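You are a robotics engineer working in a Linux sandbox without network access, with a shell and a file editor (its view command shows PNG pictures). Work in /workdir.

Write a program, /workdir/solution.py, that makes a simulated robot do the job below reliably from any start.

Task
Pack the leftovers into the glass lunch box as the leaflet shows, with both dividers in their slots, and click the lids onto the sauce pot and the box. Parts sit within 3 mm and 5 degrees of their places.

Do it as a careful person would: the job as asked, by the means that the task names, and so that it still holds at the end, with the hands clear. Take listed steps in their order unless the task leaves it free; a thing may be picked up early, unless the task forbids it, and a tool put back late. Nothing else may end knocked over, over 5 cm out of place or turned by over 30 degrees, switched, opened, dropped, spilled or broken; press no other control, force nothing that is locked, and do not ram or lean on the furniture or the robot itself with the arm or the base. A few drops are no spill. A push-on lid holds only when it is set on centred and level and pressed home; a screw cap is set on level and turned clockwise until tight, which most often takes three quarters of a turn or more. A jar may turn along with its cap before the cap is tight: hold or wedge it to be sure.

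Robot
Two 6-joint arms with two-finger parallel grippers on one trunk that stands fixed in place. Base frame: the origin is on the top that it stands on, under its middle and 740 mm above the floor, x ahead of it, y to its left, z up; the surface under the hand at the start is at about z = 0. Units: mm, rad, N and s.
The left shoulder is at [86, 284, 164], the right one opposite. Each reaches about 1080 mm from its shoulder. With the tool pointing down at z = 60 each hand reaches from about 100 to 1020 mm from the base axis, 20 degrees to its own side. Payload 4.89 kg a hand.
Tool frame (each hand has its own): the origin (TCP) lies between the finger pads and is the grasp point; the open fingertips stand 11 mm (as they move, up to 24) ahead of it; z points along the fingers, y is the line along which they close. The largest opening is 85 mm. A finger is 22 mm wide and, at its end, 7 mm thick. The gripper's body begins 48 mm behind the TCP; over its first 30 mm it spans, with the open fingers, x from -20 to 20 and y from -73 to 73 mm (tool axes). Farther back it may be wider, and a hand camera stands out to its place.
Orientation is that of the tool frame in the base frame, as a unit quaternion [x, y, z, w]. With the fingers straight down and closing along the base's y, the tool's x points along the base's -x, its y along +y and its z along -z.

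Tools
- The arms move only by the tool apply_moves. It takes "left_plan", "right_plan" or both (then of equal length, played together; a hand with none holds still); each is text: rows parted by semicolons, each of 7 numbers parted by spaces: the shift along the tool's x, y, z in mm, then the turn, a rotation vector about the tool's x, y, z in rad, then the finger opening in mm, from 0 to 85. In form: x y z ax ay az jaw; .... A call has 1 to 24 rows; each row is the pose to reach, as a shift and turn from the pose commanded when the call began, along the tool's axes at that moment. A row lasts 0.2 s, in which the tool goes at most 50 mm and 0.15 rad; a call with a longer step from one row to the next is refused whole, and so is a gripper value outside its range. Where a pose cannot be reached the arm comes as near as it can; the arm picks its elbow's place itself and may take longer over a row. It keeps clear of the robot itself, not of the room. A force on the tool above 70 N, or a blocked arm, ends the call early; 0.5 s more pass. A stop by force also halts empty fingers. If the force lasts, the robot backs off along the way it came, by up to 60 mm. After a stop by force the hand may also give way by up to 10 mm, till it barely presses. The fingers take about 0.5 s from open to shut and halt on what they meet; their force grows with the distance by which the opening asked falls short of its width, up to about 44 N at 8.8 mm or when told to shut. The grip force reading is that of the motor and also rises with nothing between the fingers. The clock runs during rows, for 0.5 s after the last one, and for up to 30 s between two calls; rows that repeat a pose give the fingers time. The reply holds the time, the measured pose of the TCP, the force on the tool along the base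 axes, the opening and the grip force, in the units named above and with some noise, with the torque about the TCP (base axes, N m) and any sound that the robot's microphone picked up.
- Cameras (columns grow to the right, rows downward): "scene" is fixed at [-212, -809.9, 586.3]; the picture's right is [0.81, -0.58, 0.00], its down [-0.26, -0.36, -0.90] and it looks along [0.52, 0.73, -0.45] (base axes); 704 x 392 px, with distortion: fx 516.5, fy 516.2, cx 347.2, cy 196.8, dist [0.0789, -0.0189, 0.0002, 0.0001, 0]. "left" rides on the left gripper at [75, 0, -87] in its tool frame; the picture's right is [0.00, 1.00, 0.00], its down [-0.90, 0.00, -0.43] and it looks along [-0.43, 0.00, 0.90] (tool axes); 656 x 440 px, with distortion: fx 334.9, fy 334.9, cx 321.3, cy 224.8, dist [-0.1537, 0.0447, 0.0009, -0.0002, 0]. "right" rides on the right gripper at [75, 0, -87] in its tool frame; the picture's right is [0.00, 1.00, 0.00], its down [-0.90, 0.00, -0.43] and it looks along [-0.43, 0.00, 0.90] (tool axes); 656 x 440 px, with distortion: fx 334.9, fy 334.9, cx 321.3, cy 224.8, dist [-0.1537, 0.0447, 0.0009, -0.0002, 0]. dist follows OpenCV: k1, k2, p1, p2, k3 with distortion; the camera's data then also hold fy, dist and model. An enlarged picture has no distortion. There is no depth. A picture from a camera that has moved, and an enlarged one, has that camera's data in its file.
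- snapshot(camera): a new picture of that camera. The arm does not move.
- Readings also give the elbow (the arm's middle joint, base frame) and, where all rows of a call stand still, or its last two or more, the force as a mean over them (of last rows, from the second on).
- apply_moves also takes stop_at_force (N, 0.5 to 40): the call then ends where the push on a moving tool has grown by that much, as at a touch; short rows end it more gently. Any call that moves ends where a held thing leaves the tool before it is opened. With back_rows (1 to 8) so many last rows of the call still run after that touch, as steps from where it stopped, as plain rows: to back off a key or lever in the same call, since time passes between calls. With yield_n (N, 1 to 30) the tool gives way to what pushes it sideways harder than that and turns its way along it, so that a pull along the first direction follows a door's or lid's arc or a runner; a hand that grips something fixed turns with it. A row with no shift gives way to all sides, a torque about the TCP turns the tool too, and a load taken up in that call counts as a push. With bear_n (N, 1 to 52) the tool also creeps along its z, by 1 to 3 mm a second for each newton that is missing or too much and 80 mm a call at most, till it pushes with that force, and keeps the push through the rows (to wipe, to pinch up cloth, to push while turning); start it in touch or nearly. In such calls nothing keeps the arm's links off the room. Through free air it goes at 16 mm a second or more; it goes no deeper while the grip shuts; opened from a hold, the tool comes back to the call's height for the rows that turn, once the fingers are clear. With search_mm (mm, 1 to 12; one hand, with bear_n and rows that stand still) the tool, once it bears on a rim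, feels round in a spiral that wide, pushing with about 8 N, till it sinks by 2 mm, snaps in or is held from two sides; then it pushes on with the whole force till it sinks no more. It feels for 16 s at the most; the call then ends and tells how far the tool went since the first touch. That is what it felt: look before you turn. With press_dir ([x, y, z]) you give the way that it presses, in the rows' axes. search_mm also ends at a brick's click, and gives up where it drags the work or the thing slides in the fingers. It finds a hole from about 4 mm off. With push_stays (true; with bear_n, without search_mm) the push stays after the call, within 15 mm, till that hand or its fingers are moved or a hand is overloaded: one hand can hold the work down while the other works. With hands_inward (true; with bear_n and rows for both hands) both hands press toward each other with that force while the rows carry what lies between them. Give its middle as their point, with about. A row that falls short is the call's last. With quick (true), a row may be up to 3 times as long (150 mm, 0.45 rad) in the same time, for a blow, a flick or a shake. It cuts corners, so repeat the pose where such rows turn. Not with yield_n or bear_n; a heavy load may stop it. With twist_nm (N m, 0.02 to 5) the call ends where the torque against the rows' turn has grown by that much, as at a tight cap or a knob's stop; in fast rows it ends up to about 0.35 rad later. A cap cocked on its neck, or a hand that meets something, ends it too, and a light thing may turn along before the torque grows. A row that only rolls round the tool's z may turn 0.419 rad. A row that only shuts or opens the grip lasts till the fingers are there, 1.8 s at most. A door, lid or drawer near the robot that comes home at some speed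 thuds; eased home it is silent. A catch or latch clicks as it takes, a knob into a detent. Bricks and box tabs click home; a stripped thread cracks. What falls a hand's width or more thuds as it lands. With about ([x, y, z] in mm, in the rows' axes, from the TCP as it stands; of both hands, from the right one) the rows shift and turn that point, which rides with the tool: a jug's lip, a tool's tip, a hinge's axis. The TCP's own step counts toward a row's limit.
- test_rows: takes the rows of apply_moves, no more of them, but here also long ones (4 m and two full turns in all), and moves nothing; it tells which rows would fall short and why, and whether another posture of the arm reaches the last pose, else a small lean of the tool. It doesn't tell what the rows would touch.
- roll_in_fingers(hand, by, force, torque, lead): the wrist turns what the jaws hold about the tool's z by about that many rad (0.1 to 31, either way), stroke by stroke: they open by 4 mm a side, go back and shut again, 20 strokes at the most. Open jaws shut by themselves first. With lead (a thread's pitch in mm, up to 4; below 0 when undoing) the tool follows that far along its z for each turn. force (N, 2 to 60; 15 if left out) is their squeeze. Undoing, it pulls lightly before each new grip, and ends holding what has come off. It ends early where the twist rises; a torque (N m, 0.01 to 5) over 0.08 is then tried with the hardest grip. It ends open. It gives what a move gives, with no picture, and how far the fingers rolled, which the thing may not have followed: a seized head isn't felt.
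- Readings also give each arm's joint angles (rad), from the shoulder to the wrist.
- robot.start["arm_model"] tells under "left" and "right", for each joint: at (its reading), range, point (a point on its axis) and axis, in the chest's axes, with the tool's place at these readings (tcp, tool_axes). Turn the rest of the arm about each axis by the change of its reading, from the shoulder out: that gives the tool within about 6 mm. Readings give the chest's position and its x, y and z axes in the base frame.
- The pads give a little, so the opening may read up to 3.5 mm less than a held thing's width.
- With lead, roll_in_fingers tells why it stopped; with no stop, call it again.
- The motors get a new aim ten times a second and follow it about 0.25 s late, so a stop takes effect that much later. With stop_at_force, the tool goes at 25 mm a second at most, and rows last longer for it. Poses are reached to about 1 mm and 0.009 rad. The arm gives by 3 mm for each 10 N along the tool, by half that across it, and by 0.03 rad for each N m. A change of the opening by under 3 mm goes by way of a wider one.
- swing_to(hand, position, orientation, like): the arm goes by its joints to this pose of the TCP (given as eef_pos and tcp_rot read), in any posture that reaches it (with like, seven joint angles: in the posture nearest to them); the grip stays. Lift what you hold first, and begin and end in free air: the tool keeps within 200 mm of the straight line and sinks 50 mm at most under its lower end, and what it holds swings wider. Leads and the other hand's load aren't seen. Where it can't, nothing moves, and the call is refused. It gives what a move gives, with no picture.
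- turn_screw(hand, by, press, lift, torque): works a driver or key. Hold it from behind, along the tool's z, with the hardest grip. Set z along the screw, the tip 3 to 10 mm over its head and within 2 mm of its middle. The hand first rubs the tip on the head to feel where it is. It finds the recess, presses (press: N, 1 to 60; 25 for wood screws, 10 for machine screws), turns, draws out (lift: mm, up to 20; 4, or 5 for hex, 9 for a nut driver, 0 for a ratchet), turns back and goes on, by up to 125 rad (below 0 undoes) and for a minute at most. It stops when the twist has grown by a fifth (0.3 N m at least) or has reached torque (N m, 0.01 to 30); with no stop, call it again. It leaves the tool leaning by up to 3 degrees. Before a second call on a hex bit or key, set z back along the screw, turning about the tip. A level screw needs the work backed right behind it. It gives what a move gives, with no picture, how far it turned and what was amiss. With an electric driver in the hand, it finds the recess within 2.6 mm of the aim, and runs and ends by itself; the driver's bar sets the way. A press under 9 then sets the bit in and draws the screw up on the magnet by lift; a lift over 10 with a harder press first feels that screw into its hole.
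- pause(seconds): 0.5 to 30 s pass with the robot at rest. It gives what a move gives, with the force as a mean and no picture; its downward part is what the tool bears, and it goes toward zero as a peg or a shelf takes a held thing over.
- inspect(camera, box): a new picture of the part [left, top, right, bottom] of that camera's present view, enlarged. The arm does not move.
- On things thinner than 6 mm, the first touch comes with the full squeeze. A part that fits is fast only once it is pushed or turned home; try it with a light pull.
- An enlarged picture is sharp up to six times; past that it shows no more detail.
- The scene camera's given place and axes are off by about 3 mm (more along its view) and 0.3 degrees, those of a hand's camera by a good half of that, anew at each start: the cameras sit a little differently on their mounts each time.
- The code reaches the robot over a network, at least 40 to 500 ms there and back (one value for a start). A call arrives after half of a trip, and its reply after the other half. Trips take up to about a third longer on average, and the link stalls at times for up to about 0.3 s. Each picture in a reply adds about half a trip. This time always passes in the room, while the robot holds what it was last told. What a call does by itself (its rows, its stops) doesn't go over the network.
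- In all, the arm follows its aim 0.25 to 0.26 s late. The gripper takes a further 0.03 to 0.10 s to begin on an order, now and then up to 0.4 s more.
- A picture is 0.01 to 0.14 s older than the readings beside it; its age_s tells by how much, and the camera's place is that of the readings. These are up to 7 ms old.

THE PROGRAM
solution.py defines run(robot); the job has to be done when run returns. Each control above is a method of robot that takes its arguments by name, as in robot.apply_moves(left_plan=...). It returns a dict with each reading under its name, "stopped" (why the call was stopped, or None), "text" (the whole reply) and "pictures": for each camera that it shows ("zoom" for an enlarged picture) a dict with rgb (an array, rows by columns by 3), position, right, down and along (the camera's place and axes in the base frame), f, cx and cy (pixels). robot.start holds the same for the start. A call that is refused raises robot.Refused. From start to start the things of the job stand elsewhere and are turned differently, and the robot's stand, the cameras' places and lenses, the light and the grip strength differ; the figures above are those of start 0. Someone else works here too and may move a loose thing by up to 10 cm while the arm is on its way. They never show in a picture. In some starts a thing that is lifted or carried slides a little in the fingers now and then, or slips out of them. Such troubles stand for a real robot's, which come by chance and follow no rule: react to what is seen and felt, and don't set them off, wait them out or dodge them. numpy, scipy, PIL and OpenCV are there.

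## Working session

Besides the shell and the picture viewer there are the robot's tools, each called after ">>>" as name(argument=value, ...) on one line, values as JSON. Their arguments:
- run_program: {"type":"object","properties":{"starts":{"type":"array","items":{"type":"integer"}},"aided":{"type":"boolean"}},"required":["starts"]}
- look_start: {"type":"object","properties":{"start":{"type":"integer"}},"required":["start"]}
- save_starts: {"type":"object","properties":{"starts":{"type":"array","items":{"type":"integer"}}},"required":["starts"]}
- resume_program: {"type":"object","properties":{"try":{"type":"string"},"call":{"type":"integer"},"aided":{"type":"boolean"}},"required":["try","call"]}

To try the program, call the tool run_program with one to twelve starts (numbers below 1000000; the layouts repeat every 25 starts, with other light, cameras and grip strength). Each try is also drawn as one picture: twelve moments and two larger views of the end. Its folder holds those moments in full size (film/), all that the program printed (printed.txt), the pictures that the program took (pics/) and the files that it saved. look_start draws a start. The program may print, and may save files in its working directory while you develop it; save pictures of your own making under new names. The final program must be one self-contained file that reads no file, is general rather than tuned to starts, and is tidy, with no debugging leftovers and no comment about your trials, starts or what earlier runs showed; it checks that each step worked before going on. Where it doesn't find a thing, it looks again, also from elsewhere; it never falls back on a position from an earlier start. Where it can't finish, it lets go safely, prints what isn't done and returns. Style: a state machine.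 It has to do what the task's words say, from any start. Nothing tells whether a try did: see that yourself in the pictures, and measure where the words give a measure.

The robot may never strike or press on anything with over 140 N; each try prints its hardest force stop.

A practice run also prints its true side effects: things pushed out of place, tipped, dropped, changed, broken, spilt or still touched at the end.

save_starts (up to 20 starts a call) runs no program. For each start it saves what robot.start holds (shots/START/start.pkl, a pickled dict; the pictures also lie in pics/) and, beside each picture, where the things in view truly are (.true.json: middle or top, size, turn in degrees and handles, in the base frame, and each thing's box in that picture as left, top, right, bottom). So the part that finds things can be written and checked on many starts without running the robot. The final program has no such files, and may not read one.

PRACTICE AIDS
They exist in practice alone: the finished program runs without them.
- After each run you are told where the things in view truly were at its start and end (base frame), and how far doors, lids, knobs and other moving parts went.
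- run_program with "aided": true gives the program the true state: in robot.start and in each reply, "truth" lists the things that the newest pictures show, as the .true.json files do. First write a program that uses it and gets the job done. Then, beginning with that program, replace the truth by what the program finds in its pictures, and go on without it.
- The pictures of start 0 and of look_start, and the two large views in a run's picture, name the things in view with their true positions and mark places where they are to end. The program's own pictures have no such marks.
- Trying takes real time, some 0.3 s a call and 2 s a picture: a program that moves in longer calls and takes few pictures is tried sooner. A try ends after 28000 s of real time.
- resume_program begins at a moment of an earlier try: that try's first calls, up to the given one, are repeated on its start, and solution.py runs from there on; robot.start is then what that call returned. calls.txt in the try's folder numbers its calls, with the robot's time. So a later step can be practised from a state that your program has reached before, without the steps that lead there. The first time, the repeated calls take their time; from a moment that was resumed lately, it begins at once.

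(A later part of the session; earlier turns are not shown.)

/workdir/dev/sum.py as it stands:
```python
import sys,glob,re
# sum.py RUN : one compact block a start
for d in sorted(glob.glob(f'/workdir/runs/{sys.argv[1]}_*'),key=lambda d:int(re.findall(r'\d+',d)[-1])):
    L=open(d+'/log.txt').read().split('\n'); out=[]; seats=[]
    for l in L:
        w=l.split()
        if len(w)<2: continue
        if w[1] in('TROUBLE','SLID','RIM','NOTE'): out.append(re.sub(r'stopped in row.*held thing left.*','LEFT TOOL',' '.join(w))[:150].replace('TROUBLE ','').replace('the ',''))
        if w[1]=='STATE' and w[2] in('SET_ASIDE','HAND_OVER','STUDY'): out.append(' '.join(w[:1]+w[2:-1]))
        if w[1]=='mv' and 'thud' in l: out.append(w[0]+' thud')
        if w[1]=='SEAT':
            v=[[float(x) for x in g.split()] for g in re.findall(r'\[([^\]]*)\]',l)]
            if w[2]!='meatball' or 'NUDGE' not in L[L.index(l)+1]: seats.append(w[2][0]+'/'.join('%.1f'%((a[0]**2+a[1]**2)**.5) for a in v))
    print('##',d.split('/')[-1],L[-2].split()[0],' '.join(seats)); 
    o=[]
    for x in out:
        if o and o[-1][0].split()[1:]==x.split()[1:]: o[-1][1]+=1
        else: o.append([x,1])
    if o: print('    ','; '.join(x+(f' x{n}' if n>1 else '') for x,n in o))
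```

>>> run_program(starts=[70,69,90,91,92,93,94,95,96,97,98,99], aided=true)

```text
start 70: the program ran to its end; ended at 772 s after 476 calls; force stops 0; side effects: none; picture: runs/039_start70/film.png
truly, at the start (base frame, mm): glass lunch box middle [388.0, -79.0, 30.0], turned 113.0 degrees; divider middle [340.0, 165.0, 31.0], turned -114.0 degrees; divider middle [320.0, 121.0, 31.0], turned -114.0 degrees; meatball middle [472.0, 114.0, 16.0], turned -52.0 degrees; meatball middle [449.0, 238.0, 16.0], turned 141.0 degrees; meatball middle [423.0, 514.0, 16.0], turned -70.0 degrees; cornbread middle [177.0, 7.0, 17.0], turned -76.0 degrees; sauce pot middle [172.0, -68.0, 18.0], turned 138.0 degrees; sauce pot lid middle [172.0, -179.0, 6.0], turned 121.0 degrees; lunch box lid middle [348.0, -369.0, 21.0], turned -85.0 degrees; leaflet middle [619.0, 53.0, 133.0], turned -92.0 degrees; supper plate middle [360.0, 342.0, 10.0], turned -90.0 degrees; drying block middle [330.0, 143.0, 12.0], turned -114.0 degrees
truly, at the end (base frame, mm): glass lunch box middle [390.0, -79.0, 30.0], turned 114.0 degrees; divider middle [402.0, -107.0, 31.0], turned -66.0 degrees; divider middle [377.0, -50.0, 31.0], turned -66.0 degrees; meatball middle [401.0, -7.0, 22.0], turned -98.0 degrees; meatball middle [365.0, -22.0, 22.0], turned 152.0 degrees; meatball middle [330.0, -37.0, 22.0], turned 147.0 degrees; cornbread middle [390.0, -79.0, 23.0], turned -66.0 degrees; sauce pot middle [414.0, -137.0, 24.0], turned 146.0 degrees; sauce pot lid middle [414.0, -137.0, 41.0], turned 168.0 degrees; lunch box lid middle [390.0, -79.0, 70.0], turned -67.0 degrees; supper plate middle [360.0, 342.0, 10.0], turned -90.0 degrees; drying block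 middle [331.0, 144.0, 12.0], turned -114.0 degrees; leaflet middle [619.0, 53.0, 133.0], turned -92.0 degrees
setbacks 2

start 69: the program ran to its end; ended at 689 s after 470 calls; force stops 0; side effects: none; picture: runs/039_start69/film.png
truly, at the start (base frame, mm): glass lunch box middle [322.0, -120.0, 30.0], turned -10.0 degrees; divider middle [259.0, 73.0, 31.0], turned -58.0 degrees; divider middle [285.0, 32.0, 31.0], turned -58.0 degrees; meatball middle [395.0, 186.0, 16.0], turned -36.0 degrees; meatball middle [285.0, 304.0, 21.0], turned 5.0 degrees; cornbread middle [119.0, 190.0, 17.0], turned -11.0 degrees; sauce pot middle [142.0, -112.0, 18.0], turned -81.0 degrees; sauce pot lid middle [384.0, 109.0, 6.0], turned -170.0 degrees; lunch box lid middle [271.0, -377.0, 21.0], turned 58.0 degrees; leaflet middle [558.0, -84.0, 133.0], turned -91.0 degrees; supper plate middle [355.0, 317.0, 10.0], turned -115.0 degrees; drying block middle [272.0, 52.0, 12.0], turned -58.0 degrees
truly, at the end (base frame, mm): glass lunch box middle [321.0, -120.0, 30.0], turned -11.0 degrees; divider middle [290.0, -114.0, 31.0], turned -11.0 degrees; divider middle [351.0, -127.0, 31.0], turned -10.0 degrees; meatball middle [252.0, -146.0, 22.0], turned -154.0 degrees; meatball middle [260.0, -107.0, 22.0], turned -57.0 degrees; meatball middle [267.0, -72.0, 22.0], turned -12.0 degrees; cornbread middle [321.0, -120.0, 23.0], turned -11.0 degrees; sauce pot middle [382.0, -132.0, 24.0], turned -29.0 degrees; sauce pot lid middle [429.0, 86.0, 6.0], turned -171.0 degrees; lunch box lid middle [271.0, -377.0, 21.0], turned 58.0 degrees; supper plate middle [355.0, 317.0, 10.0], turned -115.0 degrees; drying block middle [272.0, 52.0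, 12.0], turned -57.0 degrees; leaflet middle [558.0, -84.0, 133.0], turned -91.0 degrees
Not done: pot lid, box lid. Last trouble: the pot lid is not where it was.
setbacks 11

start 90: the program ran to its end; ended at 580 s after 378 calls; force stops 0; side effects: none; picture: runs/039_start90/film.png
truly, at the start (base frame, mm): glass lunch box middle [388.0, -20.0, 30.0], turned -6.0 degrees; divider middle [319.0, 145.0, 31.0], turned -97.0 degrees; divider middle [314.0, 97.0, 31.0], turned -97.0 degrees; meatball middle [148.0, 286.0, 16.0], turned 80.0 degrees; meatball middle [451.0, 165.0, 16.0], turned -107.0 degrees; sauce pot middle [296.0, -186.0, 18.0], turned -171.0 degrees; sauce pot lid middle [376.0, -197.0, 6.0], turned -29.0 degrees; lunch box lid middle [312.0, -399.0, 21.0], turned -22.0 degrees; leaflet middle [612.0, -42.0, 133.0], turned -89.0 degrees; supper plate middle [360.0, 342.0, 10.0], turned -90.0 degrees
truly, at the end (base frame, mm): glass lunch box middle [387.0, -20.0, 30.0], turned -6.0 degrees; divider middle [418.0, -24.0, 31.0], turned 174.0 degrees; divider middle [356.0, -18.0, 31.0], turned 174.0 degrees; meatball middle [330.0, 23.0, 22.0], turned 60.0 degrees; meatball middle [322.0, -52.0, 22.0], turned -80.0 degrees; meatball middle [326.0, -14.0, 22.0], turned -73.0 degrees; cornbread middle [387.0, -21.0, 23.0], turned -6.0 degrees; sauce pot middle [449.0, -27.0, 24.0], turned -88.0 degrees; sauce pot lid middle [449.0, -27.0, 41.0], turned 58.0 degrees; lunch box lid middle [387.0, -20.0, 70.0], turned -6.0 degrees; supper plate middle [360.0, 342.0, 10.0], turned -90.0 degrees; drying block middle [316.0, 119.0, 12.0], turned -97.0 degrees
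setbacks 1

start 91: the program ran to its end; ended at 669 s after 330 calls; force stops 0; side effects: none; picture: runs/039_start91/film.png
truly, at the start (base frame, mm): glass lunch box middle [281.0, -9.0, 30.0], turned -152.0 degrees; divider middle [222.0, 191.0, 31.0], turned -80.0 degrees; divider middle [231.0, 144.0, 31.0], turned -80.0 degrees; meatball middle [520.0, 269.0, 16.0], turned -135.0 degrees; meatball middle [418.0, 365.0, 21.0], turned 56.0 degrees; meatball middle [223.0, 456.0, 16.0], turned 117.0 degrees; cornbread middle [358.0, 138.0, 17.0], turned -81.0 degrees; sauce pot middle [238.0, -156.0, 18.0], turned -27.0 degrees; sauce pot lid middle [429.0, -171.0, 6.0], turned 148.0 degrees; lunch box lid middle [335.0, -406.0, 21.0], turned 133.0 degrees; leaflet middle [628.0, 4.0, 133.0], turned -90.0 degrees; supper plate middle [360.0, 342.0, 10.0], turned -90.0 degrees
truly, at the end (base frame, mm): glass lunch box middle [281.0, -7.0, 30.0], turned -151.0 degrees; divider middle [254.0, -22.0, 31.0], turned -151.0 degrees; divider middle [308.0, 7.0, 31.0], turned -151.0 degrees; meatball middle [354.0, -10.0, 22.0], turned -49.0 degrees; meatball middle [336.0, 22.0, 22.0], turned -5.0 degrees; meatball middle [318.0, 57.0, 22.0], turned -44.0 degrees; cornbread middle [281.0, -8.0, 23.0], turned -151.0 degrees; sauce pot middle [226.0, -37.0, 24.0], turned -94.0 degrees; sauce pot lid middle [226.0, -37.0, 41.0], turned 164.0 degrees; lunch box lid middle [281.0, -7.0, 70.0], turned -152.0 degrees; supper plate middle [360.0, 342.0, 10.0], turned -90.0 degrees; drying block middle [227.0, 167.0, 12.0], turned -80.0 degrees
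setbacks 0

start 92: the program ran to its end; ended at 594 s after 358 calls; force stops 0; side effects: none; picture: runs/039_start92/film.png
truly, at the start (base frame, mm): glass lunch box middle [230.0, -19.0, 30.0], turned 84.0 degrees; divider middle [405.0, 103.0, 31.0], turned -66.0 degrees; divider middle [425.0, 59.0, 31.0], turned -66.0 degrees; meatball middle [583.0, 331.0, 16.0], turned -92.0 degrees; meatball middle [277.0, 445.0, 16.0], turned -116.0 degrees; cornbread middle [494.0, 290.0, 17.0], turned 178.0 degrees; sauce pot lid middle [408.0, -78.0, 6.0], turned -137.0 degrees; lunch box lid middle [431.0, -373.0, 21.0], turned -176.0 degrees; leaflet middle [628.0, -2.0, 133.0], turned -90.0 degrees; supper plate middle [360.0, 342.0, 10.0], turned -90.0 degrees; drying block middle [415.0, 81.0, 12.0], turned -66.0 degrees
truly, at the end (base frame, mm): glass lunch box middle [228.0, -17.0, 30.0], turned 84.0 degrees; divider middle [232.0, 14.0, 31.0], turned -96.0 degrees; divider middle [225.0, -48.0, 31.0], turned -96.0 degrees; meatball middle [234.0, 45.0, 22.0], turned 143.0 degrees; meatball middle [196.0, 49.0, 22.0], turned -55.0 degrees; meatball middle [272.0, 42.0, 22.0], turned -167.0 degrees; cornbread middle [227.0, -17.0, 23.0], turned 84.0 degrees; sauce pot middle [221.0, -78.0, 24.0], turned -17.0 degrees; sauce pot lid middle [221.0, -78.0, 41.0], turned -95.0 degrees; lunch box lid middle [228.0, -17.0, 70.0], turned -96.0 degrees; supper plate middle [360.0, 342.0, 10.0], turned -90.0 degrees; drying block middle [415.0, 81.0, 12.0], turned -65.0 degrees
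setbacks 0

start 93: the program ran to its end; ended at 710 s after 407 calls; force stops 0; side effects: none; picture: runs/039_start93/film.png
truly, at the start (base frame, mm): glass lunch box middle [271.0, 8.0, 30.0], turned 179.0 degrees; divider middle [305.0, 182.0, 31.0], turned -70.0 degrees; divider middle [322.0, 137.0, 31.0], turned -70.0 degrees; meatball middle [364.0, 509.0, 16.0], turned -117.0 degrees; meatball middle [199.0, 176.0, 16.0], turned 18.0 degrees; cornbread middle [461.0, 114.0, 17.0], turned 102.0 degrees; sauce pot middle [299.0, -177.0, 18.0], turned 15.0 degrees; sauce pot lid middle [400.0, -128.0, 6.0], turned -59.0 degrees; lunch box lid middle [276.0, -432.0, 21.0], turned 30.0 degrees; leaflet middle [625.0, 1.0, 133.0], turned -90.0 degrees; supper plate middle [360.0, 342.0, 10.0], turned -90.0 degrees; drying block middle [314.0, 160.0, 12.0], turned -70.0 degrees
truly, at the end (base frame, mm): glass lunch box middle [273.0, 10.0, 30.0], turned 178.0 degrees; divider middle [242.0, 12.0, 31.0], turned 178.0 degrees; divider middle [304.0, 9.0, 31.0], turned -2.0 degrees; meatball middle [336.0, 47.0, 22.0], turned -69.0 degrees; meatball middle [334.0, -28.0, 22.0], turned 180.0 degrees; meatball middle [336.0, 9.0, 22.0], turned -12.0 degrees; cornbread middle [272.0, 10.0, 23.0], turned -2.0 degrees; sauce pot middle [210.0, 13.0, 24.0], turned 101.0 degrees; lunch box lid middle [273.0, 10.0, 70.0], turned 178.0 degrees; supper plate middle [360.0, 342.0, 10.0], turned -90.0 degrees; drying block middle [314.0, 159.0, 12.0], turned -70.0 degrees
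setbacks 0

start 94: the program ran to its end; ended at 708 s after 402 calls; force stops 0; side effects: none; picture: runs/039_start94/film.png
truly, at the start (base frame, mm): glass lunch box middle [322.0, -120.0, 30.0], turned -10.0 degrees; divider middle [259.0, 73.0, 31.0], turned -58.0 degrees; divider middle [285.0, 32.0, 31.0], turned -58.0 degrees; meatball middle [395.0, 186.0, 16.0], turned -36.0 degrees; meatball middle [285.0, 304.0, 21.0], turned 5.0 degrees; cornbread middle [119.0, 190.0, 17.0], turned -11.0 degrees; sauce pot middle [142.0, -112.0, 18.0], turned -81.0 degrees; sauce pot lid middle [384.0, 109.0, 6.0], turned -170.0 degrees; lunch box lid middle [271.0, -377.0, 21.0], turned 58.0 degrees; leaflet middle [558.0, -84.0, 133.0], turned -91.0 degrees; supper plate middle [355.0, 317.0, 10.0], turned -115.0 degrees
truly, at the end (base frame, mm): glass lunch box middle [321.0, -122.0, 30.0], turned -11.0 degrees; divider middle [351.0, -128.0, 31.0], turned -11.0 degrees; divider middle [290.0, -115.0, 31.0], turned -11.0 degrees; meatball middle [252.0, -148.0, 22.0], turned -115.0 degrees; meatball middle [260.0, -110.0, 22.0], turned -47.0 degrees; meatball middle [267.0, -72.0, 22.0], turned -36.0 degrees; cornbread middle [321.0, -122.0, 23.0], turned -11.0 degrees; sauce pot middle [382.0, -134.0, 24.0], turned -34.0 degrees; sauce pot lid middle [382.0, -134.0, 41.0], turned 81.0 degrees; lunch box lid middle [321.0, -122.0, 70.0], turned 169.0 degrees; supper plate middle [355.0, 317.0, 10.0], turned -115.0 degrees; drying block middle [273.0, 51.0, 12.0], turned -58.0 degrees; leaflet middle [558.0, -84.0, 133.0], turned -91.0 degrees
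setbacks 1

start 95: the program ran to its end; ended at 570 s after 366 calls; force stops 0; side effects: none; picture: runs/039_start95/film.png
truly, at the start (base frame, mm): glass lunch box middle [388.0, -79.0, 30.0], turned 113.0 degrees; divider middle [340.0, 165.0, 31.0], turned -114.0 degrees; divider middle [320.0, 121.0, 31.0], turned -114.0 degrees; meatball middle [472.0, 114.0, 16.0], turned -52.0 degrees; meatball middle [449.0, 238.0, 16.0], turned 141.0 degrees; meatball middle [423.0, 515.0, 16.0], turned -70.0 degrees; cornbread middle [177.0, 7.0, 17.0], turned -76.0 degrees; sauce pot middle [173.0, -68.0, 18.0], turned 138.0 degrees; sauce pot lid middle [172.0, -179.0, 6.0], turned 121.0 degrees; lunch box lid middle [348.0, -369.0, 21.0], turned -85.0 degrees; leaflet middle [619.0, 54.0, 133.0], turned -92.0 degrees; drying block middle [330.0, 143.0, 12.0], turned -114.0 degrees; supper plate middle [360.0, 342.0, 10.0], turned -90.0 degrees
truly, at the end (base frame, mm): glass lunch box middle [389.0, -78.0, 30.0], turned 113.0 degrees; divider middle [401.0, -106.0, 31.0], turned -67.0 degrees; divider middle [377.0, -49.0, 31.0], turned -67.0 degrees; meatball middle [401.0, -6.0, 22.0], turned -88.0 degrees; meatball middle [366.0, -21.0, 22.0], turned 148.0 degrees; meatball middle [330.0, -36.0, 22.0], turned 150.0 degrees; cornbread middle [390.0, -78.0, 23.0], turned -67.0 degrees; sauce pot middle [414.0, -136.0, 24.0], turned 156.0 degrees; lunch box lid middle [389.0, -78.0, 70.0], turned -67.0 degrees; supper plate middle [360.0, 342.0, 10.0], turned -90.0 degrees; drying block middle [330.0, 143.0, 12.0], turned -114.0 degrees; leaflet middle [619.0, 54.0, 133.0], turned -92.0 degrees
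setbacks 1

start 96: the program ran to its end; ended at 518 s after 348 calls; force stops 0; side effects: none; picture: runs/039_start96/film.png
truly, at the start (base frame, mm): glass lunch box middle [284.0, -48.0, 30.0], turned -89.0 degrees; divider middle [261.0, 145.0, 31.0], turned -95.0 degrees; divider middle [257.0, 97.0, 31.0], turned -95.0 degrees; meatball middle [385.0, 198.0, 16.0], turned -104.0 degrees; meatball middle [349.0, 431.0, 16.0], turned -137.0 degrees; cornbread middle [385.0, 116.0, 17.0], turned 74.0 degrees; sauce pot middle [426.0, -84.0, 18.0], turned 165.0 degrees; lunch box lid middle [334.0, -394.0, 21.0], turned -3.0 degrees; leaflet middle [574.0, -65.0, 133.0], turned -90.0 degrees; supper plate middle [310.0, 292.0, 10.0], turned -90.0 degrees; drying block middle [259.0, 121.0, 12.0], turned -95.0 degrees
truly, at the end (base frame, mm): glass lunch box middle [285.0, -48.0, 30.0], turned -89.0 degrees; divider middle [283.0, -16.0, 31.0], turned -89.0 degrees; divider middle [285.0, -78.0, 31.0], turned -89.0 degrees; meatball middle [323.0, 16.0, 22.0], turned -143.0 degrees; meatball middle [244.0, 14.0, 22.0], turned -124.0 degrees; meatball middle [282.0, 14.0, 22.0], turned -19.0 degrees; cornbread middle [285.0, -47.0, 23.0], turned 91.0 degrees; sauce pot middle [288.0, -109.0, 24.0], turned 133.0 degrees; sauce pot lid middle [288.0, -109.0, 41.0], turned 14.0 degrees; lunch box lid middle [285.0, -48.0, 70.0], turned 91.0 degrees; supper plate middle [310.0, 292.0, 10.0], turned -90.0 degrees; drying block middle [259.0, 119.0, 12.0], turned -96.0 degrees; leaflet middle [574.0, -65.0, 133.0], turned -90.0 degrees
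setbacks 1

start 97: the program ran to its end; ended at 751 s after 417 calls; force stops 0; side effects: none; picture: runs/039_start97/film.png
truly, at the start (base frame, mm): glass lunch box middle [374.0, -93.0, 30.0], turned 89.0 degrees; divider middle [177.0, 136.0, 31.0], turned -86.0 degrees; divider middle [181.0, 89.0, 31.0], turned -86.0 degrees; meatball middle [157.0, 357.0, 16.0], turned -167.0 degrees; meatball middle [248.0, 6.0, 16.0], turned -176.0 degrees; meatball middle [432.0, 345.0, 16.0], turned 3.0 degrees; cornbread middle [259.0, 440.0, 17.0], turned 132.0 degrees; sauce pot middle [163.0, 24.0, 18.0], turned 9.0 degrees; sauce pot lid middle [370.0, -248.0, 6.0], turned -23.0 degrees; lunch box lid middle [343.0, -416.0, 21.0], turned 175.0 degrees; leaflet middle [564.0, -112.0, 133.0], turned -91.0 degrees
truly, at the end (base frame, mm): glass lunch box middle [375.0, -92.0, 30.0], turned 89.0 degrees; divider middle [374.0, -123.0, 31.0], turned -91.0 degrees; divider middle [374.0, -61.0, 31.0], turned -91.0 degrees; meatball middle [337.0, -29.0, 22.0], turned -164.0 degrees; meatball middle [376.0, -30.0, 22.0], turned -142.0 degrees; meatball middle [414.0, -31.0, 22.0], turned -89.0 degrees; cornbread middle [374.0, -92.0, 23.0], turned 90.0 degrees; sauce pot middle [374.0, -153.0, 24.0], turned -30.0 degrees; sauce pot lid middle [374.0, -153.0, 41.0], turned 10.0 degrees; lunch box lid middle [375.0, -92.0, 70.0], turned -91.0 degrees; supper plate middle [310.0, 292.0, 10.0], turned -90.0 degrees; drying block middle [179.0, 115.0, 12.0], turned -86.0 degrees; leaflet middle [564.0, -112.0, 133.0], turned -91.0 degrees
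setbacks 1

start 98: the program ran to its end; ended at 612 s after 356 calls; force stops 0; side effects: none; picture: runs/039_start98/film.png
truly, at the start (base frame, mm): glass lunch box middle [242.0, -14.0, 30.0], turned 108.0 degrees; divider middle [305.0, 192.0, 31.0], turned -90.0 degrees; divider middle [305.0, 144.0, 31.0], turned -90.0 degrees; meatball middle [398.0, 350.0, 21.0], turned 60.0 degrees; meatball middle [458.0, 164.0, 16.0], turned -64.0 degrees; cornbread middle [329.0, 278.0, 17.0], turned 153.0 degrees; sauce pot middle [404.0, -138.0, 18.0], turned -104.0 degrees; sauce pot lid middle [379.0, -10.0, 6.0], turned 106.0 degrees; lunch box lid middle [404.0, -351.0, 21.0], turned 143.0 degrees; leaflet middle [609.0, 27.0, 133.0], turned -90.0 degrees; supper plate middle [421.0, 393.0, 10.0], turned -71.0 degrees; drying block middle [305.0, 168.0, 12.0], turned -90.0 degrees
truly, at the end (base frame, mm): glass lunch box middle [243.0, -14.0, 30.0], turned 108.0 degrees; divider middle [253.0, -43.0, 31.0], turned -72.0 degrees; divider middle [233.0, 16.0, 31.0], turned -72.0 degrees; meatball middle [187.0, 33.0, 22.0], turned 69.0 degrees; meatball middle [224.0, 46.0, 22.0], turned -48.0 degrees; meatball middle [260.0, 57.0, 22.0], turned -112.0 degrees; cornbread middle [242.0, -13.0, 23.0], turned 108.0 degrees; sauce pot middle [263.0, -73.0, 24.0], turned -83.0 degrees; sauce pot lid middle [263.0, -73.0, 41.0], turned 146.0 degrees; lunch box lid middle [243.0, -14.0, 70.0], turned -72.0 degrees; supper plate middle [421.0, 393.0, 10.0], turned -71.0 degrees; drying block middle [305.0, 168.0, 12.0], turned -90.0 degrees
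setbacks 0

start 99: the program ran to its end; ended at 569 s after 327 calls; force stops 0; side effects: none; picture: runs/039_start99/film.png
truly, at the start (base frame, mm): glass lunch box middle [206.0, -4.0, 30.0], turned -164.0 degrees; divider middle [390.0, 74.0, 31.0], turned -66.0 degrees; divider middle [410.0, 30.0, 31.0], turned -66.0 degrees; meatball middle [338.0, 200.0, 16.0], turned 61.0 degrees; meatball middle [151.0, 251.0, 16.0], turned -39.0 degrees; meatball middle [325.0, 300.0, 21.0], turned 35.0 degrees; cornbread middle [526.0, 287.0, 17.0], turned 34.0 degrees; sauce pot middle [438.0, -133.0, 18.0], turned 81.0 degrees; sauce pot lid middle [206.0, -195.0, 6.0], turned -141.0 degrees; lunch box lid middle [345.0, -409.0, 21.0], turned 42.0 degrees; leaflet middle [606.0, -31.0, 133.0], turned -90.0 degrees; supper plate middle [355.0, 358.0, 10.0], turned -88.0 degrees; drying block middle [400.0, 52.0, 12.0], turned -66.0 degrees
truly, at the end (base frame, mm): glass lunch box middle [208.0, -5.0, 30.0], turned -163.0 degrees; divider middle [237.0, 5.0, 31.0], turned 17.0 degrees; divider middle [178.0, -13.0, 31.0], turned 17.0 degrees; meatball middle [267.0, 13.0, 22.0], turned 18.0 degrees; meatball middle [256.0, 51.0, 22.0], turned -157.0 degrees; meatball middle [279.0, -24.0, 22.0], turned -21.0 degrees; cornbread middle [208.0, -4.0, 23.0], turned 17.0 degrees; sauce pot middle [147.0, -22.0, 24.0], turned -174.0 degrees; sauce pot lid middle [147.0, -22.0, 41.0], turned -43.0 degrees; lunch box lid middle [208.0, -5.0, 70.0], turned -163.0 degrees; supper plate middle [355.0, 358.0, 10.0], turned -88.0 degrees; drying block middle [400.0, 53.0, 12.0], turned -66.0 degrees
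setbacks 0
```

```bash
cd /workdir; python3 dev/sum.py 039 | cut -c1-260; grep "TROUBLE" runs/039_start69/log.txt; grep "pot lid" runs/039_start69/log.txt | tail -32 | cut -c1-150
```

```text
## 039_start69 470 d0.6/0.8 d0.8/0.8 m0.2/1.1 m1.1/2.0 m2.0/1.3 m2.1/2.4 m1.8/1.1 c0.6/0.0 s0.4/0.3
     55 divider met something on its way in x4; 96 RIM 0; 99 RIM 1.2; 104 divider met something on its way in x5; 156 RIM 0; 158 RIM 1.2; 163 divider met something on its way in; 220 SET_ASIDE meatball; 348 NOTE adjust 37 8 [-62.6 0.1 22.8] 134; 367 NOTE adjus
## 039_start70 476 d0.7/1.2 d2.1/1.2 m0.3/1.0 m1.0/1.8 m2.1/2.2 m1.2/1.2 c0.3/0.0 s1.4/1.1 p2.0/1.9 p1.0/1.7 m0.2/0.9 m1.0/2.1 m1.1/1.2 c0.5/0.0 p1.0/1.7 b0.0/0.0
     107 SET_ASIDE meatball; 246 NOTE adjust 37 8 [-62.3 0.1 22.8] -137; 330 pot lid is not where it was; 379 NOTE adjust 66 0.0 [63.9 1.4 27.1] 170; 418 LEFT TOOL; 435 STUDY box lid
## 039_start90 378 d1.0/1.3 d1.0/1.1 m0.2/0.3 m1.2/1.8 m0.5/0.5 c0.4/0.0 s0.5/0.5 p0.4/0.5 m0.9/0.3 m1.0/0.8 m0.7/0.5 c0.9/0.0 p0.2/0.5 b0.0/0.0
     99 SET_ASIDE meatball; 113 meatball is not where it was
## 039_start91 330 d0.4/0.8 d0.5/0.8 d1.2/0.6 m0.8/0.0 m0.5/1.5 m0.6/1.3 c1.1/1.0 s0.4/0.4 p0.7/0.4 m0.4/0.0 m0.9/0.5 m0.6/1.3 c0.6/1.0 p0.5/0.4 b0.0/0.0
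## 039_start92 358 d0.5/1.2 d0.1/1.2 d0.1/1.1 m0.6/1.1 m16.6/15.9 m0.3/0.2 m0.6/1.5 c0.7/1.0 s1.0/0.5 p1.4/1.3 m0.6/0.3 m0.4/2.0 m1.0/1.5 c1.0/1.0 p1.3/1.3 b0.0/0.0
     163 NOTE adjust 40 8 [-63.2 21.9 22.8] -155
## 039_start93 407 d0.3/0.5 d0.4/1.5 m0.6/0.4 m0.7/1.8 m1.7/2.3 m1.0/1.3 c1.2/1.0 s0.4/0.5 p2.3/2.7 p0.4/1.0 m0.8/1.1 m1.3/1.7 m1.0/1.3 c0.9/1.0 p0.8/1.0 b0.0/0.0
     59 RIM 0; 61 RIM 1.2; 111 SET_ASIDE meatball; 257 NOTE adjust 37 8 [-62.2 -1.7 22.8] 134; 360 NOTE adjust 66 0.0 [64.7 -0.8 27.1] 180
## 039_start94 402 d0.4/0.6 d0.4/0.8 m0.3/0.2 m0.4/0.8 m0.6/0.9 c0.7/1.0 s0.3/0.9 p1.4/0.3 m0.2/0.4 m0.1/0.3 m0.6/0.9 c1.4/0.0 p1.2/0.3 b0.0/0.0
     105 SET_ASIDE meatball; 172 meatball is not where it was; 277 SET_ASIDE cornbread
## 039_start95 366 d0.6/1.2 d0.6/0.5 m0.5/1.0 m0.8/1.1 m1.5/0.7 c0.8/1.0 s0.1/0.7 p0.9/0.8 m0.9/0.5 m1.0/0.5 m1.7/0.7 c0.7/1.0 p0.8/0.8 b0.0/0.0
     98 SET_ASIDE meatball; 234 cornbread is not where it was
## 039_start96 348 d0.9/1.8 d0.8/1.5 m0.1/1.6 m0.9/0.4 m1.2/1.0 c0.8/1.4 s0.6/1.0 p1.8/2.0 m0.3/0.9 m1.1/0.6 m1.2/1.0 c1.4/1.4 p1.7/2.0 b0.0/0.0
     302 box lid is not where it was
## 039_start97 417 d0.6/1.8 d0.7/1.2 m1.4/0.6 m0.4/1.0 m0.9/2.1 c0.5/0.0 s0.6/1.1 p1.6/1.5 m0.9/1.6 m0.7/1.6 m1.1/2.1 c0.6/0.0 p1.5/1.5 b0.0/0.0
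     113 meatball is not where it was; 144 SET_ASIDE meatball; 298 SET_ASIDE cornbread
## 039_start98 356 d0.2/0.6 d0.2/0.6 d0.2/0.6 m0.8/0.9 m1.0/1.1 m1.0/1.4 c0.4/1.0 s0.6/0.8 p2.1/2.7 p0.4/0.8 m1.1/1.1 m1.1/0.8 m1.0/1.4 c1.4/1.0 p0.4/0.8 b0.0/0.0
     267 SLID [ 0.484 -0.893 -5.017 -0. 0. 0. ]; 308 NOTE adjust 66 0.0 [62.7 2.1 27.1] -10
## 039_start99 327 d1.0/0.6 d1.1/0.6 d0.5/1.3 m0.8/0.9 m0.3/0.7 m0.7/0.3 c0.4/0.0 s0.7/0.3 p1.4/1.3 m1.0/0.4 m0.7/1.1 m0.4/0.3 c0.4/0.0 p1.5/1.3 b0.0/0.0
 55 TROUBLE the divider met something on its way in
 64 TROUBLE the divider met something on its way in
 76 TROUBLE the divider met something on its way in
 85 TROUBLE the divider met something on its way in
104 TROUBLE the divider met something on its way in
115 TROUBLE the divider met something on its way in
124 TROUBLE the divider met something on its way in
136 TROUBLE the divider met something on its way in
148 TROUBLE the divider met something on its way in
163 TROUBLE the divider met something on its way in
469 TROUBLE the pot lid is not where it was
 20 cand pot lid [385. 108. 6.] 11.58 0.0
 20 cand pot lid [ 132. -119. 6.] 3.58 2.22
 20 fit track pot lid [385.7 107.6 5.5] tilt 0.0 q 0.72 ERR [ 1.7 -1.4 -0.5] truetilt 0
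 20 fit survey pot lid [385.7 107.6 5.5] tilt 0.0 q None ERR [ 1.7 -1.4 -0.5] truetilt 0
 36 cand pot lid [384. 109. 6.] 11.72 0.0
 36 cand pot lid [ 131. -117. 6.] 3.48 2.38
 36 fit track pot lid [384.6 108.9 5.5] tilt 0.0 q 1.0 ERR [ 0.6 -0.1 -0.5] truetilt 0
 36 fit survey pot lid [384.6 108.9 5.5] tilt 0.0 q None ERR [ 0.6 -0.1 -0.5] truetilt 0
461 STATE PICK pot lid 676.1
465 fit track pot lid [384.3 108.4 5.5] tilt 0.0 q 1.0 ERR [ 0.3 -0.6 -0.5] truetilt 0
467 fit track pot lid [384.3 108.4 5.5] tilt 0.0 q 0.0 ERR [-44.7 22.4 -0.5] truetilt 0
469 fit track pot lid [384.3 108.4 5.5] tilt 0.0 q 0.0 ERR [-44.7 22.4 -0.5] truetilt 0
469 TROUBLE the pot lid is not where it was
469 STATE FINISH pot lid 686.2
```

```bash
cd /workdir && awk '$1>=37 && $1<=182' runs/039_start69/log.txt | grep -v "cand\|STATE\|prior\|landing\|TROUBLE" | grep -v " mv .* 2 \[" | sed 's/stopped in row/S/; s/(right hand).*//' | cut -c1-150; grep -c "divider met something" runs/0[23]*/log.txt | grep -v ":0"
```

```text
 37 test every row is in reach
 37 grasp right cost 39/15 open 20 tilt 0
 38 mv r 80.5 18 [228.3, 124.4, 158.3] F [0.3, -0.5, -0.7] g 20.1 0.1
 39 fit track divider [259.4 72.2 30.5] tilt 0.0 q 0.99 ERR [ 0.4 -0.8 -0.5] y0.1 truetilt 0
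 40 mv r 82.6 6 [258.4, 71.5, 95.7] F [0.8, -0.6, -0.4] g 20.1 0.1
 41 fit track divider [259.5 72.7 30.5] tilt 0.0 q 0.98 ERR [ 0.5 -0.3 -0.5] y-0.1 truetilt 0
 43 mv r 86.1 8 [260.1, 72.6, 58.7] F [-0.2, 0.0, -0.2] g 20.1 0.1 stop_at_force=4
 44 mv r 87.5 3 [260.1, 72.5, 58.7] F [-0.7, 0.3, 0.7] g 4.2 38.9
 45 mv r 89.1 5 [260.2, 71.9, 83.7] F [0.1, 0.0, -1.1] g 4.2 38.3
 46 mv r 90.5 4 [259.6, 72.5, 125.8] F [0.5, -0.3, 0.5] g 4.2 38.6
 47 mv r 92.9 9 [291.2, -114.5, 122.8] F [0.4, 0.6, 0.3] g 4.2 39.0
 48 fit track lunch box [ 322.1 -120.6 30. ] tilt 0.0 q 0.95 ERR [ 0.1 -0.6 0. ] y-0.1 truetilt 0
 49 fit held divider [ 291.5 -115.4 93.7] tilt 0.1 q 0.98 ERR [ 0.5 -0.4 9.7] y0.2 truetilt 0
 54 mv r 99.5 6 [292.3, -113.5, 106.0] F [0.1, 0.4, -0.1] g 4.2 38.7 stop_at_force=4
 55 mv r 102.0 9 [292.3, -113.6, 69.4] F [-0.4, 0.6, 0.2] g 4.2 39.1 stop_at_force=9 S 9 
 55 touch at [ 0. -0.1 9.8]
 56 mv r 104.0 7 [290.7, -113.2, 129.6] F [-0.2, -0.3, 0.2] g 4.2 39.0
 60 fit track lunch box [ 322.1 -120.3 30. ] tilt 0.0 q 0.97 ERR [ 0.1 -0.3 0. ] y-0.1 truetilt 0
 61 fit held divider [ 291.8 -115.8 95.8] tilt 0.3 q 1.0 ERR [ 0.8 -0.8 8.8] y-0.4 truetilt 1
 63 mv r 109.2 6 [291.9, -115.2, 106.9] F [0.6, -0.8, -0.3] g 4.2 38.8 stop_at_force=4
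 64 mv r 111.8 9 [291.9, -114.0, 69.2] F [0.2, 1.3, 1.8] g 4.2 39.2 stop_at_force=9 S 9 
 64 touch at [0. 1.2 8.8]
 65 mv r 113.8 7 [292.5, -115.0, 131.2] F [1.0, 0.1, 0.1] g 4.2 39.0
 69 fit track lunch box [ 322.3 -120.5 30. ] tilt 0.0 q 0.97 ERR [ 0.3 -0.5 0. ] y-0.2 truetilt 0
 70 fit held divider [ 292.2 -114.6 95.4] tilt 0.2 q 0.99 ERR [ 0.2 -0.6 8.4] y-0.4 truetilt 0
 75 mv r 122.2 7 [291.9, -114.2, 106.7] F [0.0, -0.7, -0.9] g 4.2 39.1 stop_at_force=4
 76 mv r 124.7 9 [291.8, -114.3, 69.5] F [0.1, -0.8, 0.5] g 4.2 38.8 stop_at_force=9 S 9 
 76 touch at [-0.1 -0.1 8.7]
 77 mv r 126.7 7 [290.9, -114.1, 130.3] F [-0.5, -0.7, -0.5] g 4.2 38.6
 81 fit track lunch box [ 322.2 -120.3 30. ] tilt 0.0 q 0.99 ERR [ 0.2 -0.3 0. ] y-0.2 truetilt 0
 82 fit held divider [ 292.4 -115.5 95.9] tilt 0.2 q 1.0 ERR [ 0.4 -0.5 7.9] y0.0 truetilt 0
 84 mv r 131.9 6 [292.0, -113.1, 107.0] F [-0.4, -0.2, -0.1] g 4.2 38.5 stop_at_force=4
 85 mv r 134.6 9 [292.3, -113.0, 69.4] F [-0.2, -1.0, 1.0] g 4.2 39.0 stop_at_force=9 S 9 
 85 touch at [0.3 0.1 8. ]
 86 mv r 136.6 7 [291.9, -112.9, 130.3] F [-0.7, -0.5, -0.9] g 4.2 39.5
 90 fit track lunch box [ 322.3 -120.2 30. ] tilt 0.0 q 0.96 ERR [ 0.3 -0.2 0. ] y-0.3 truetilt 0
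 91 fit held divider [ 292. -114.6 96.7] tilt 0.6 q 1.0 ERR [-0. -0.6 7.7] y0.0 truetilt 0
 96 mv r 144.1 7 [292.1, -113.1, 121.0] F [-0.7, 0.7, -1.2] g 4.2 38.7 stop_at_force=4 S 3 
 96 RIM 0
 99 mv r 147.2 7 [292.1, -111.7, 121.8] F [-0.1, -1.6, 1.4] g 4.2 39.1 stop_at_force=4 S 3 
 99 RIM 1.2
103 mv r 152.2 7 [291.4, -114.5, 109.5] F [1.0, 1.1, -0.7] g 4.2 38.9 stop_at_force=4
104 mv r 154.8 9 [293.3, -114.1, 69.3] F [-1.5, -0.3, 1.4] g 4.2 38.4 stop_at_force=9 S 9 
104 touch at [1.9 0.4 7.2]
105 mv r 156.8 7 [291.0, -115.0, 129.7] F [-0.5, -0.5, -0.5] g 4.2 38.8
109 fit track lunch box [ 322.9 -120.2 30. ] tilt 0.0 q 0.96 ERR [ 0.9 -0.2 0. ] y-0.2 truetilt 0
110 fit held divider [ 292.4 -113.6 95.3] tilt 0.3 q 1.0 ERR [ 0.4 -0.6 6.3] y-0.5 truetilt 0
114 mv r 164.0 6 [292.7, -113.8, 109.7] F [0.0, -0.1, -0.1] g 4.2 38.9 stop_at_force=4
115 mv r 166.7 9 [292.6, -114.4, 69.2] F [-0.1, -0.1, 0.3] g 4.2 39.1 stop_at_force=9 S 9 
115 touch at [-0.1 -0.6 6.7]
116 mv r 168.7 7 [292.1, -113.6, 128.1] F [0.0, 0.5, 0.0] g 4.2 38.8
120 fit track lunch box [ 322.7 -120.3 30. ] tilt 0.0 q 0.99 ERR [ 0.7 -0.3 0. ] y-0.2 truetilt 0
121 fit held divider [ 292.1 -115.3 96.5] tilt 0.5 q 1.0 ERR [ 0.1 -1.3 6.5] y-0.5 truetilt 0
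123 mv r 173.8 6 [293.7, -113.2, 111.1] F [-1.2, -0.2, -0.7] g 4.2 39.0 stop_at_force=4
124 mv r 176.6 10 [293.1, -113.6, 69.4] F [0.2, -0.1, 1.6] g 4.2 38.9 stop_at_force=9 S 10 
124 touch at [-0.6 -0.4 6.3]
125 mv r 178.6 7 [292.6, -113.9, 131.4] F [1.0, 0.7, -0.3] g 4.2 38.7
129 fit track lunch box [ 323.1 -120.1 30. ] tilt 0.0 q 0.97 ERR [ 1.1 -0.1 0. ] y-0.2 truetilt 0
130 fit held divider [ 292.1 -114.1 95.4] tilt 0.3 q 1.0 ERR [ 0.1 -0.1 5.4] y-0.0 truetilt 1
135 mv r 186.8 6 [292.8, -113.2, 111.1] F [0.5, -0.7, 0.3] g 4.2 38.7 stop_at_force=4
136 mv r 189.4 9 [292.7, -114.0, 69.3] F [-0.4, 0.3, 0.1] g 4.2 38.7 stop_at_force=9 S 9 
136 touch at [-0.1 -0.8 5.7]
137 mv r 191.4 7 [292.1, -112.4, 130.2] F [0.2, -0.8, 0.4] g 4.2 39.0
141 fit track lunch box [ 323. -119.8 30. ] tilt 0.0 q 0.96 ERR [1. 0.2 0. ] y-0.3 truetilt 0
142 fit held divider [ 292.3 -114.7 96.6] tilt 0.2 q 1.0 ERR [ 0.3 -0.7 5.6] y-0.4 truetilt 0
147 mv r 199.6 6 [292.4, -112.6, 111.3] F [0.2, -0.3, -0.1] g 4.2 38.4 stop_at_force=4
148 mv r 202.2 9 [292.5, -112.6, 69.1] F [0.4, 0.5, 0.5] g 4.2 38.9 stop_at_force=9 S 9 
148 touch at [0.1 0. 5.1]
149 mv r 204.2 7 [291.4, -113.4, 131.1] F [0.1, 0.0, -0.2] g 4.2 39.4
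153 fit track lunch box [ 323.1 -119.9 30. ] tilt 0.0 q 0.96 ERR [1.1 0.1 0. ] y-0.4 truetilt 0
154 fit held divider [ 293.4 -114.3 95.1] tilt 0.2 q 1.0 ERR [ 0.4 -0.3 4.1] y0.0 truetilt 0
156 mv r 208.9 7 [292.0, -112.6, 121.1] F [-0.6, -0.2, -0.4] g 4.2 38.4 stop_at_force=4 S 4 
156 RIM 0
158 mv r 211.3 6 [293.4, -112.9, 121.2] F [0.6, -0.3, 0.3] g 4.2 39.5 stop_at_force=4 S 3 
158 RIM 1.2
162 mv r 216.3 7 [291.9, -113.7, 112.0] F [0.6, 0.3, 1.1] g 4.2 39.1 stop_at_force=4
163 mv r 219.0 9 [292.0, -114.2, 69.4] F [-0.7, 0.2, 1.0] g 4.2 39.1 stop_at_force=9 S 9 
163 touch at [ 0.1 -0.5 4.8]
164 mv r 221.0 7 [291.7, -114.6, 129.9] F [-0.5, -0.2, 0.3] g 4.2 39.0
168 fit track lunch box [ 322.8 -120.2 30. ] tilt 0.0 q 0.98 ERR [ 0.8 -0.2 0. ] y-0.4 truetilt 0
169 fit held divider [ 293. -113.8 96.4] tilt 0.1 q 1.0 ERR [ 0. -0.8 4.4] y-0.1 truetilt 0
174 mv r 229.1 6 [292.5, -112.7, 111.9] F [-0.4, 0.8, -0.2] g 4.2 39.1 stop_at_force=4
175 mv r 231.9 9 [292.6, -113.4, 69.3] F [-0.9, -0.1, 1.4] g 4.2 39.0 stop_at_force=9 S 9 
175 touch at [ 0.1 -0.7 4.4]
176 mv r 233.3 3 [292.5, -113.4, 69.3] F [-0.6, -0.2, 0.1] g 12.0 0.1
177 mv r 235.1 6 [292.1, -112.7, 119.6] F [-0.1, 0.0, 0.4] g 12.0 0.1
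178 mv r 236.3 3 [298.8, -79.4, 149.7] F [-0.3, -0.4, 0.7] g 85.3 0.1
179 fit track lunch box [ 322.5 -120.1 30. ] tilt 0.0 q 1.0 ERR [ 0.5 -0.1 0. ] y-0.3 truetilt 0
179 fit track divider [ 291.9 -114. 30.5] tilt 0.0 q 0.98 ERR [-0.1 0. -0.5] y-0.8 truetilt 0
179 SEAT divider seen [-0.3 0.5 0. ] TRUE [0.4 0.7 0.5] yaw 0.0 tilt 0
180 test every row is in reach
180 grasp right cost 38/15 open 20 tilt 0
181 mv r 239.9 8 [252.3, 82.1, 158.3] F [-0.8, 0.0, 0.6] g 19.7 0.1
182 fit track divider [285.4 31.4 30.5] tilt 0.0 q 0.98 ERR [ 0.4 -0.6 -0.5] y0.4 truetilt 0
runs/027_start77/log.txt:1
runs/030_start101/log.txt:1
runs/031_start89/log.txt:1
runs/038_start69/log.txt:1
runs/039_start69/log.txt:10
```

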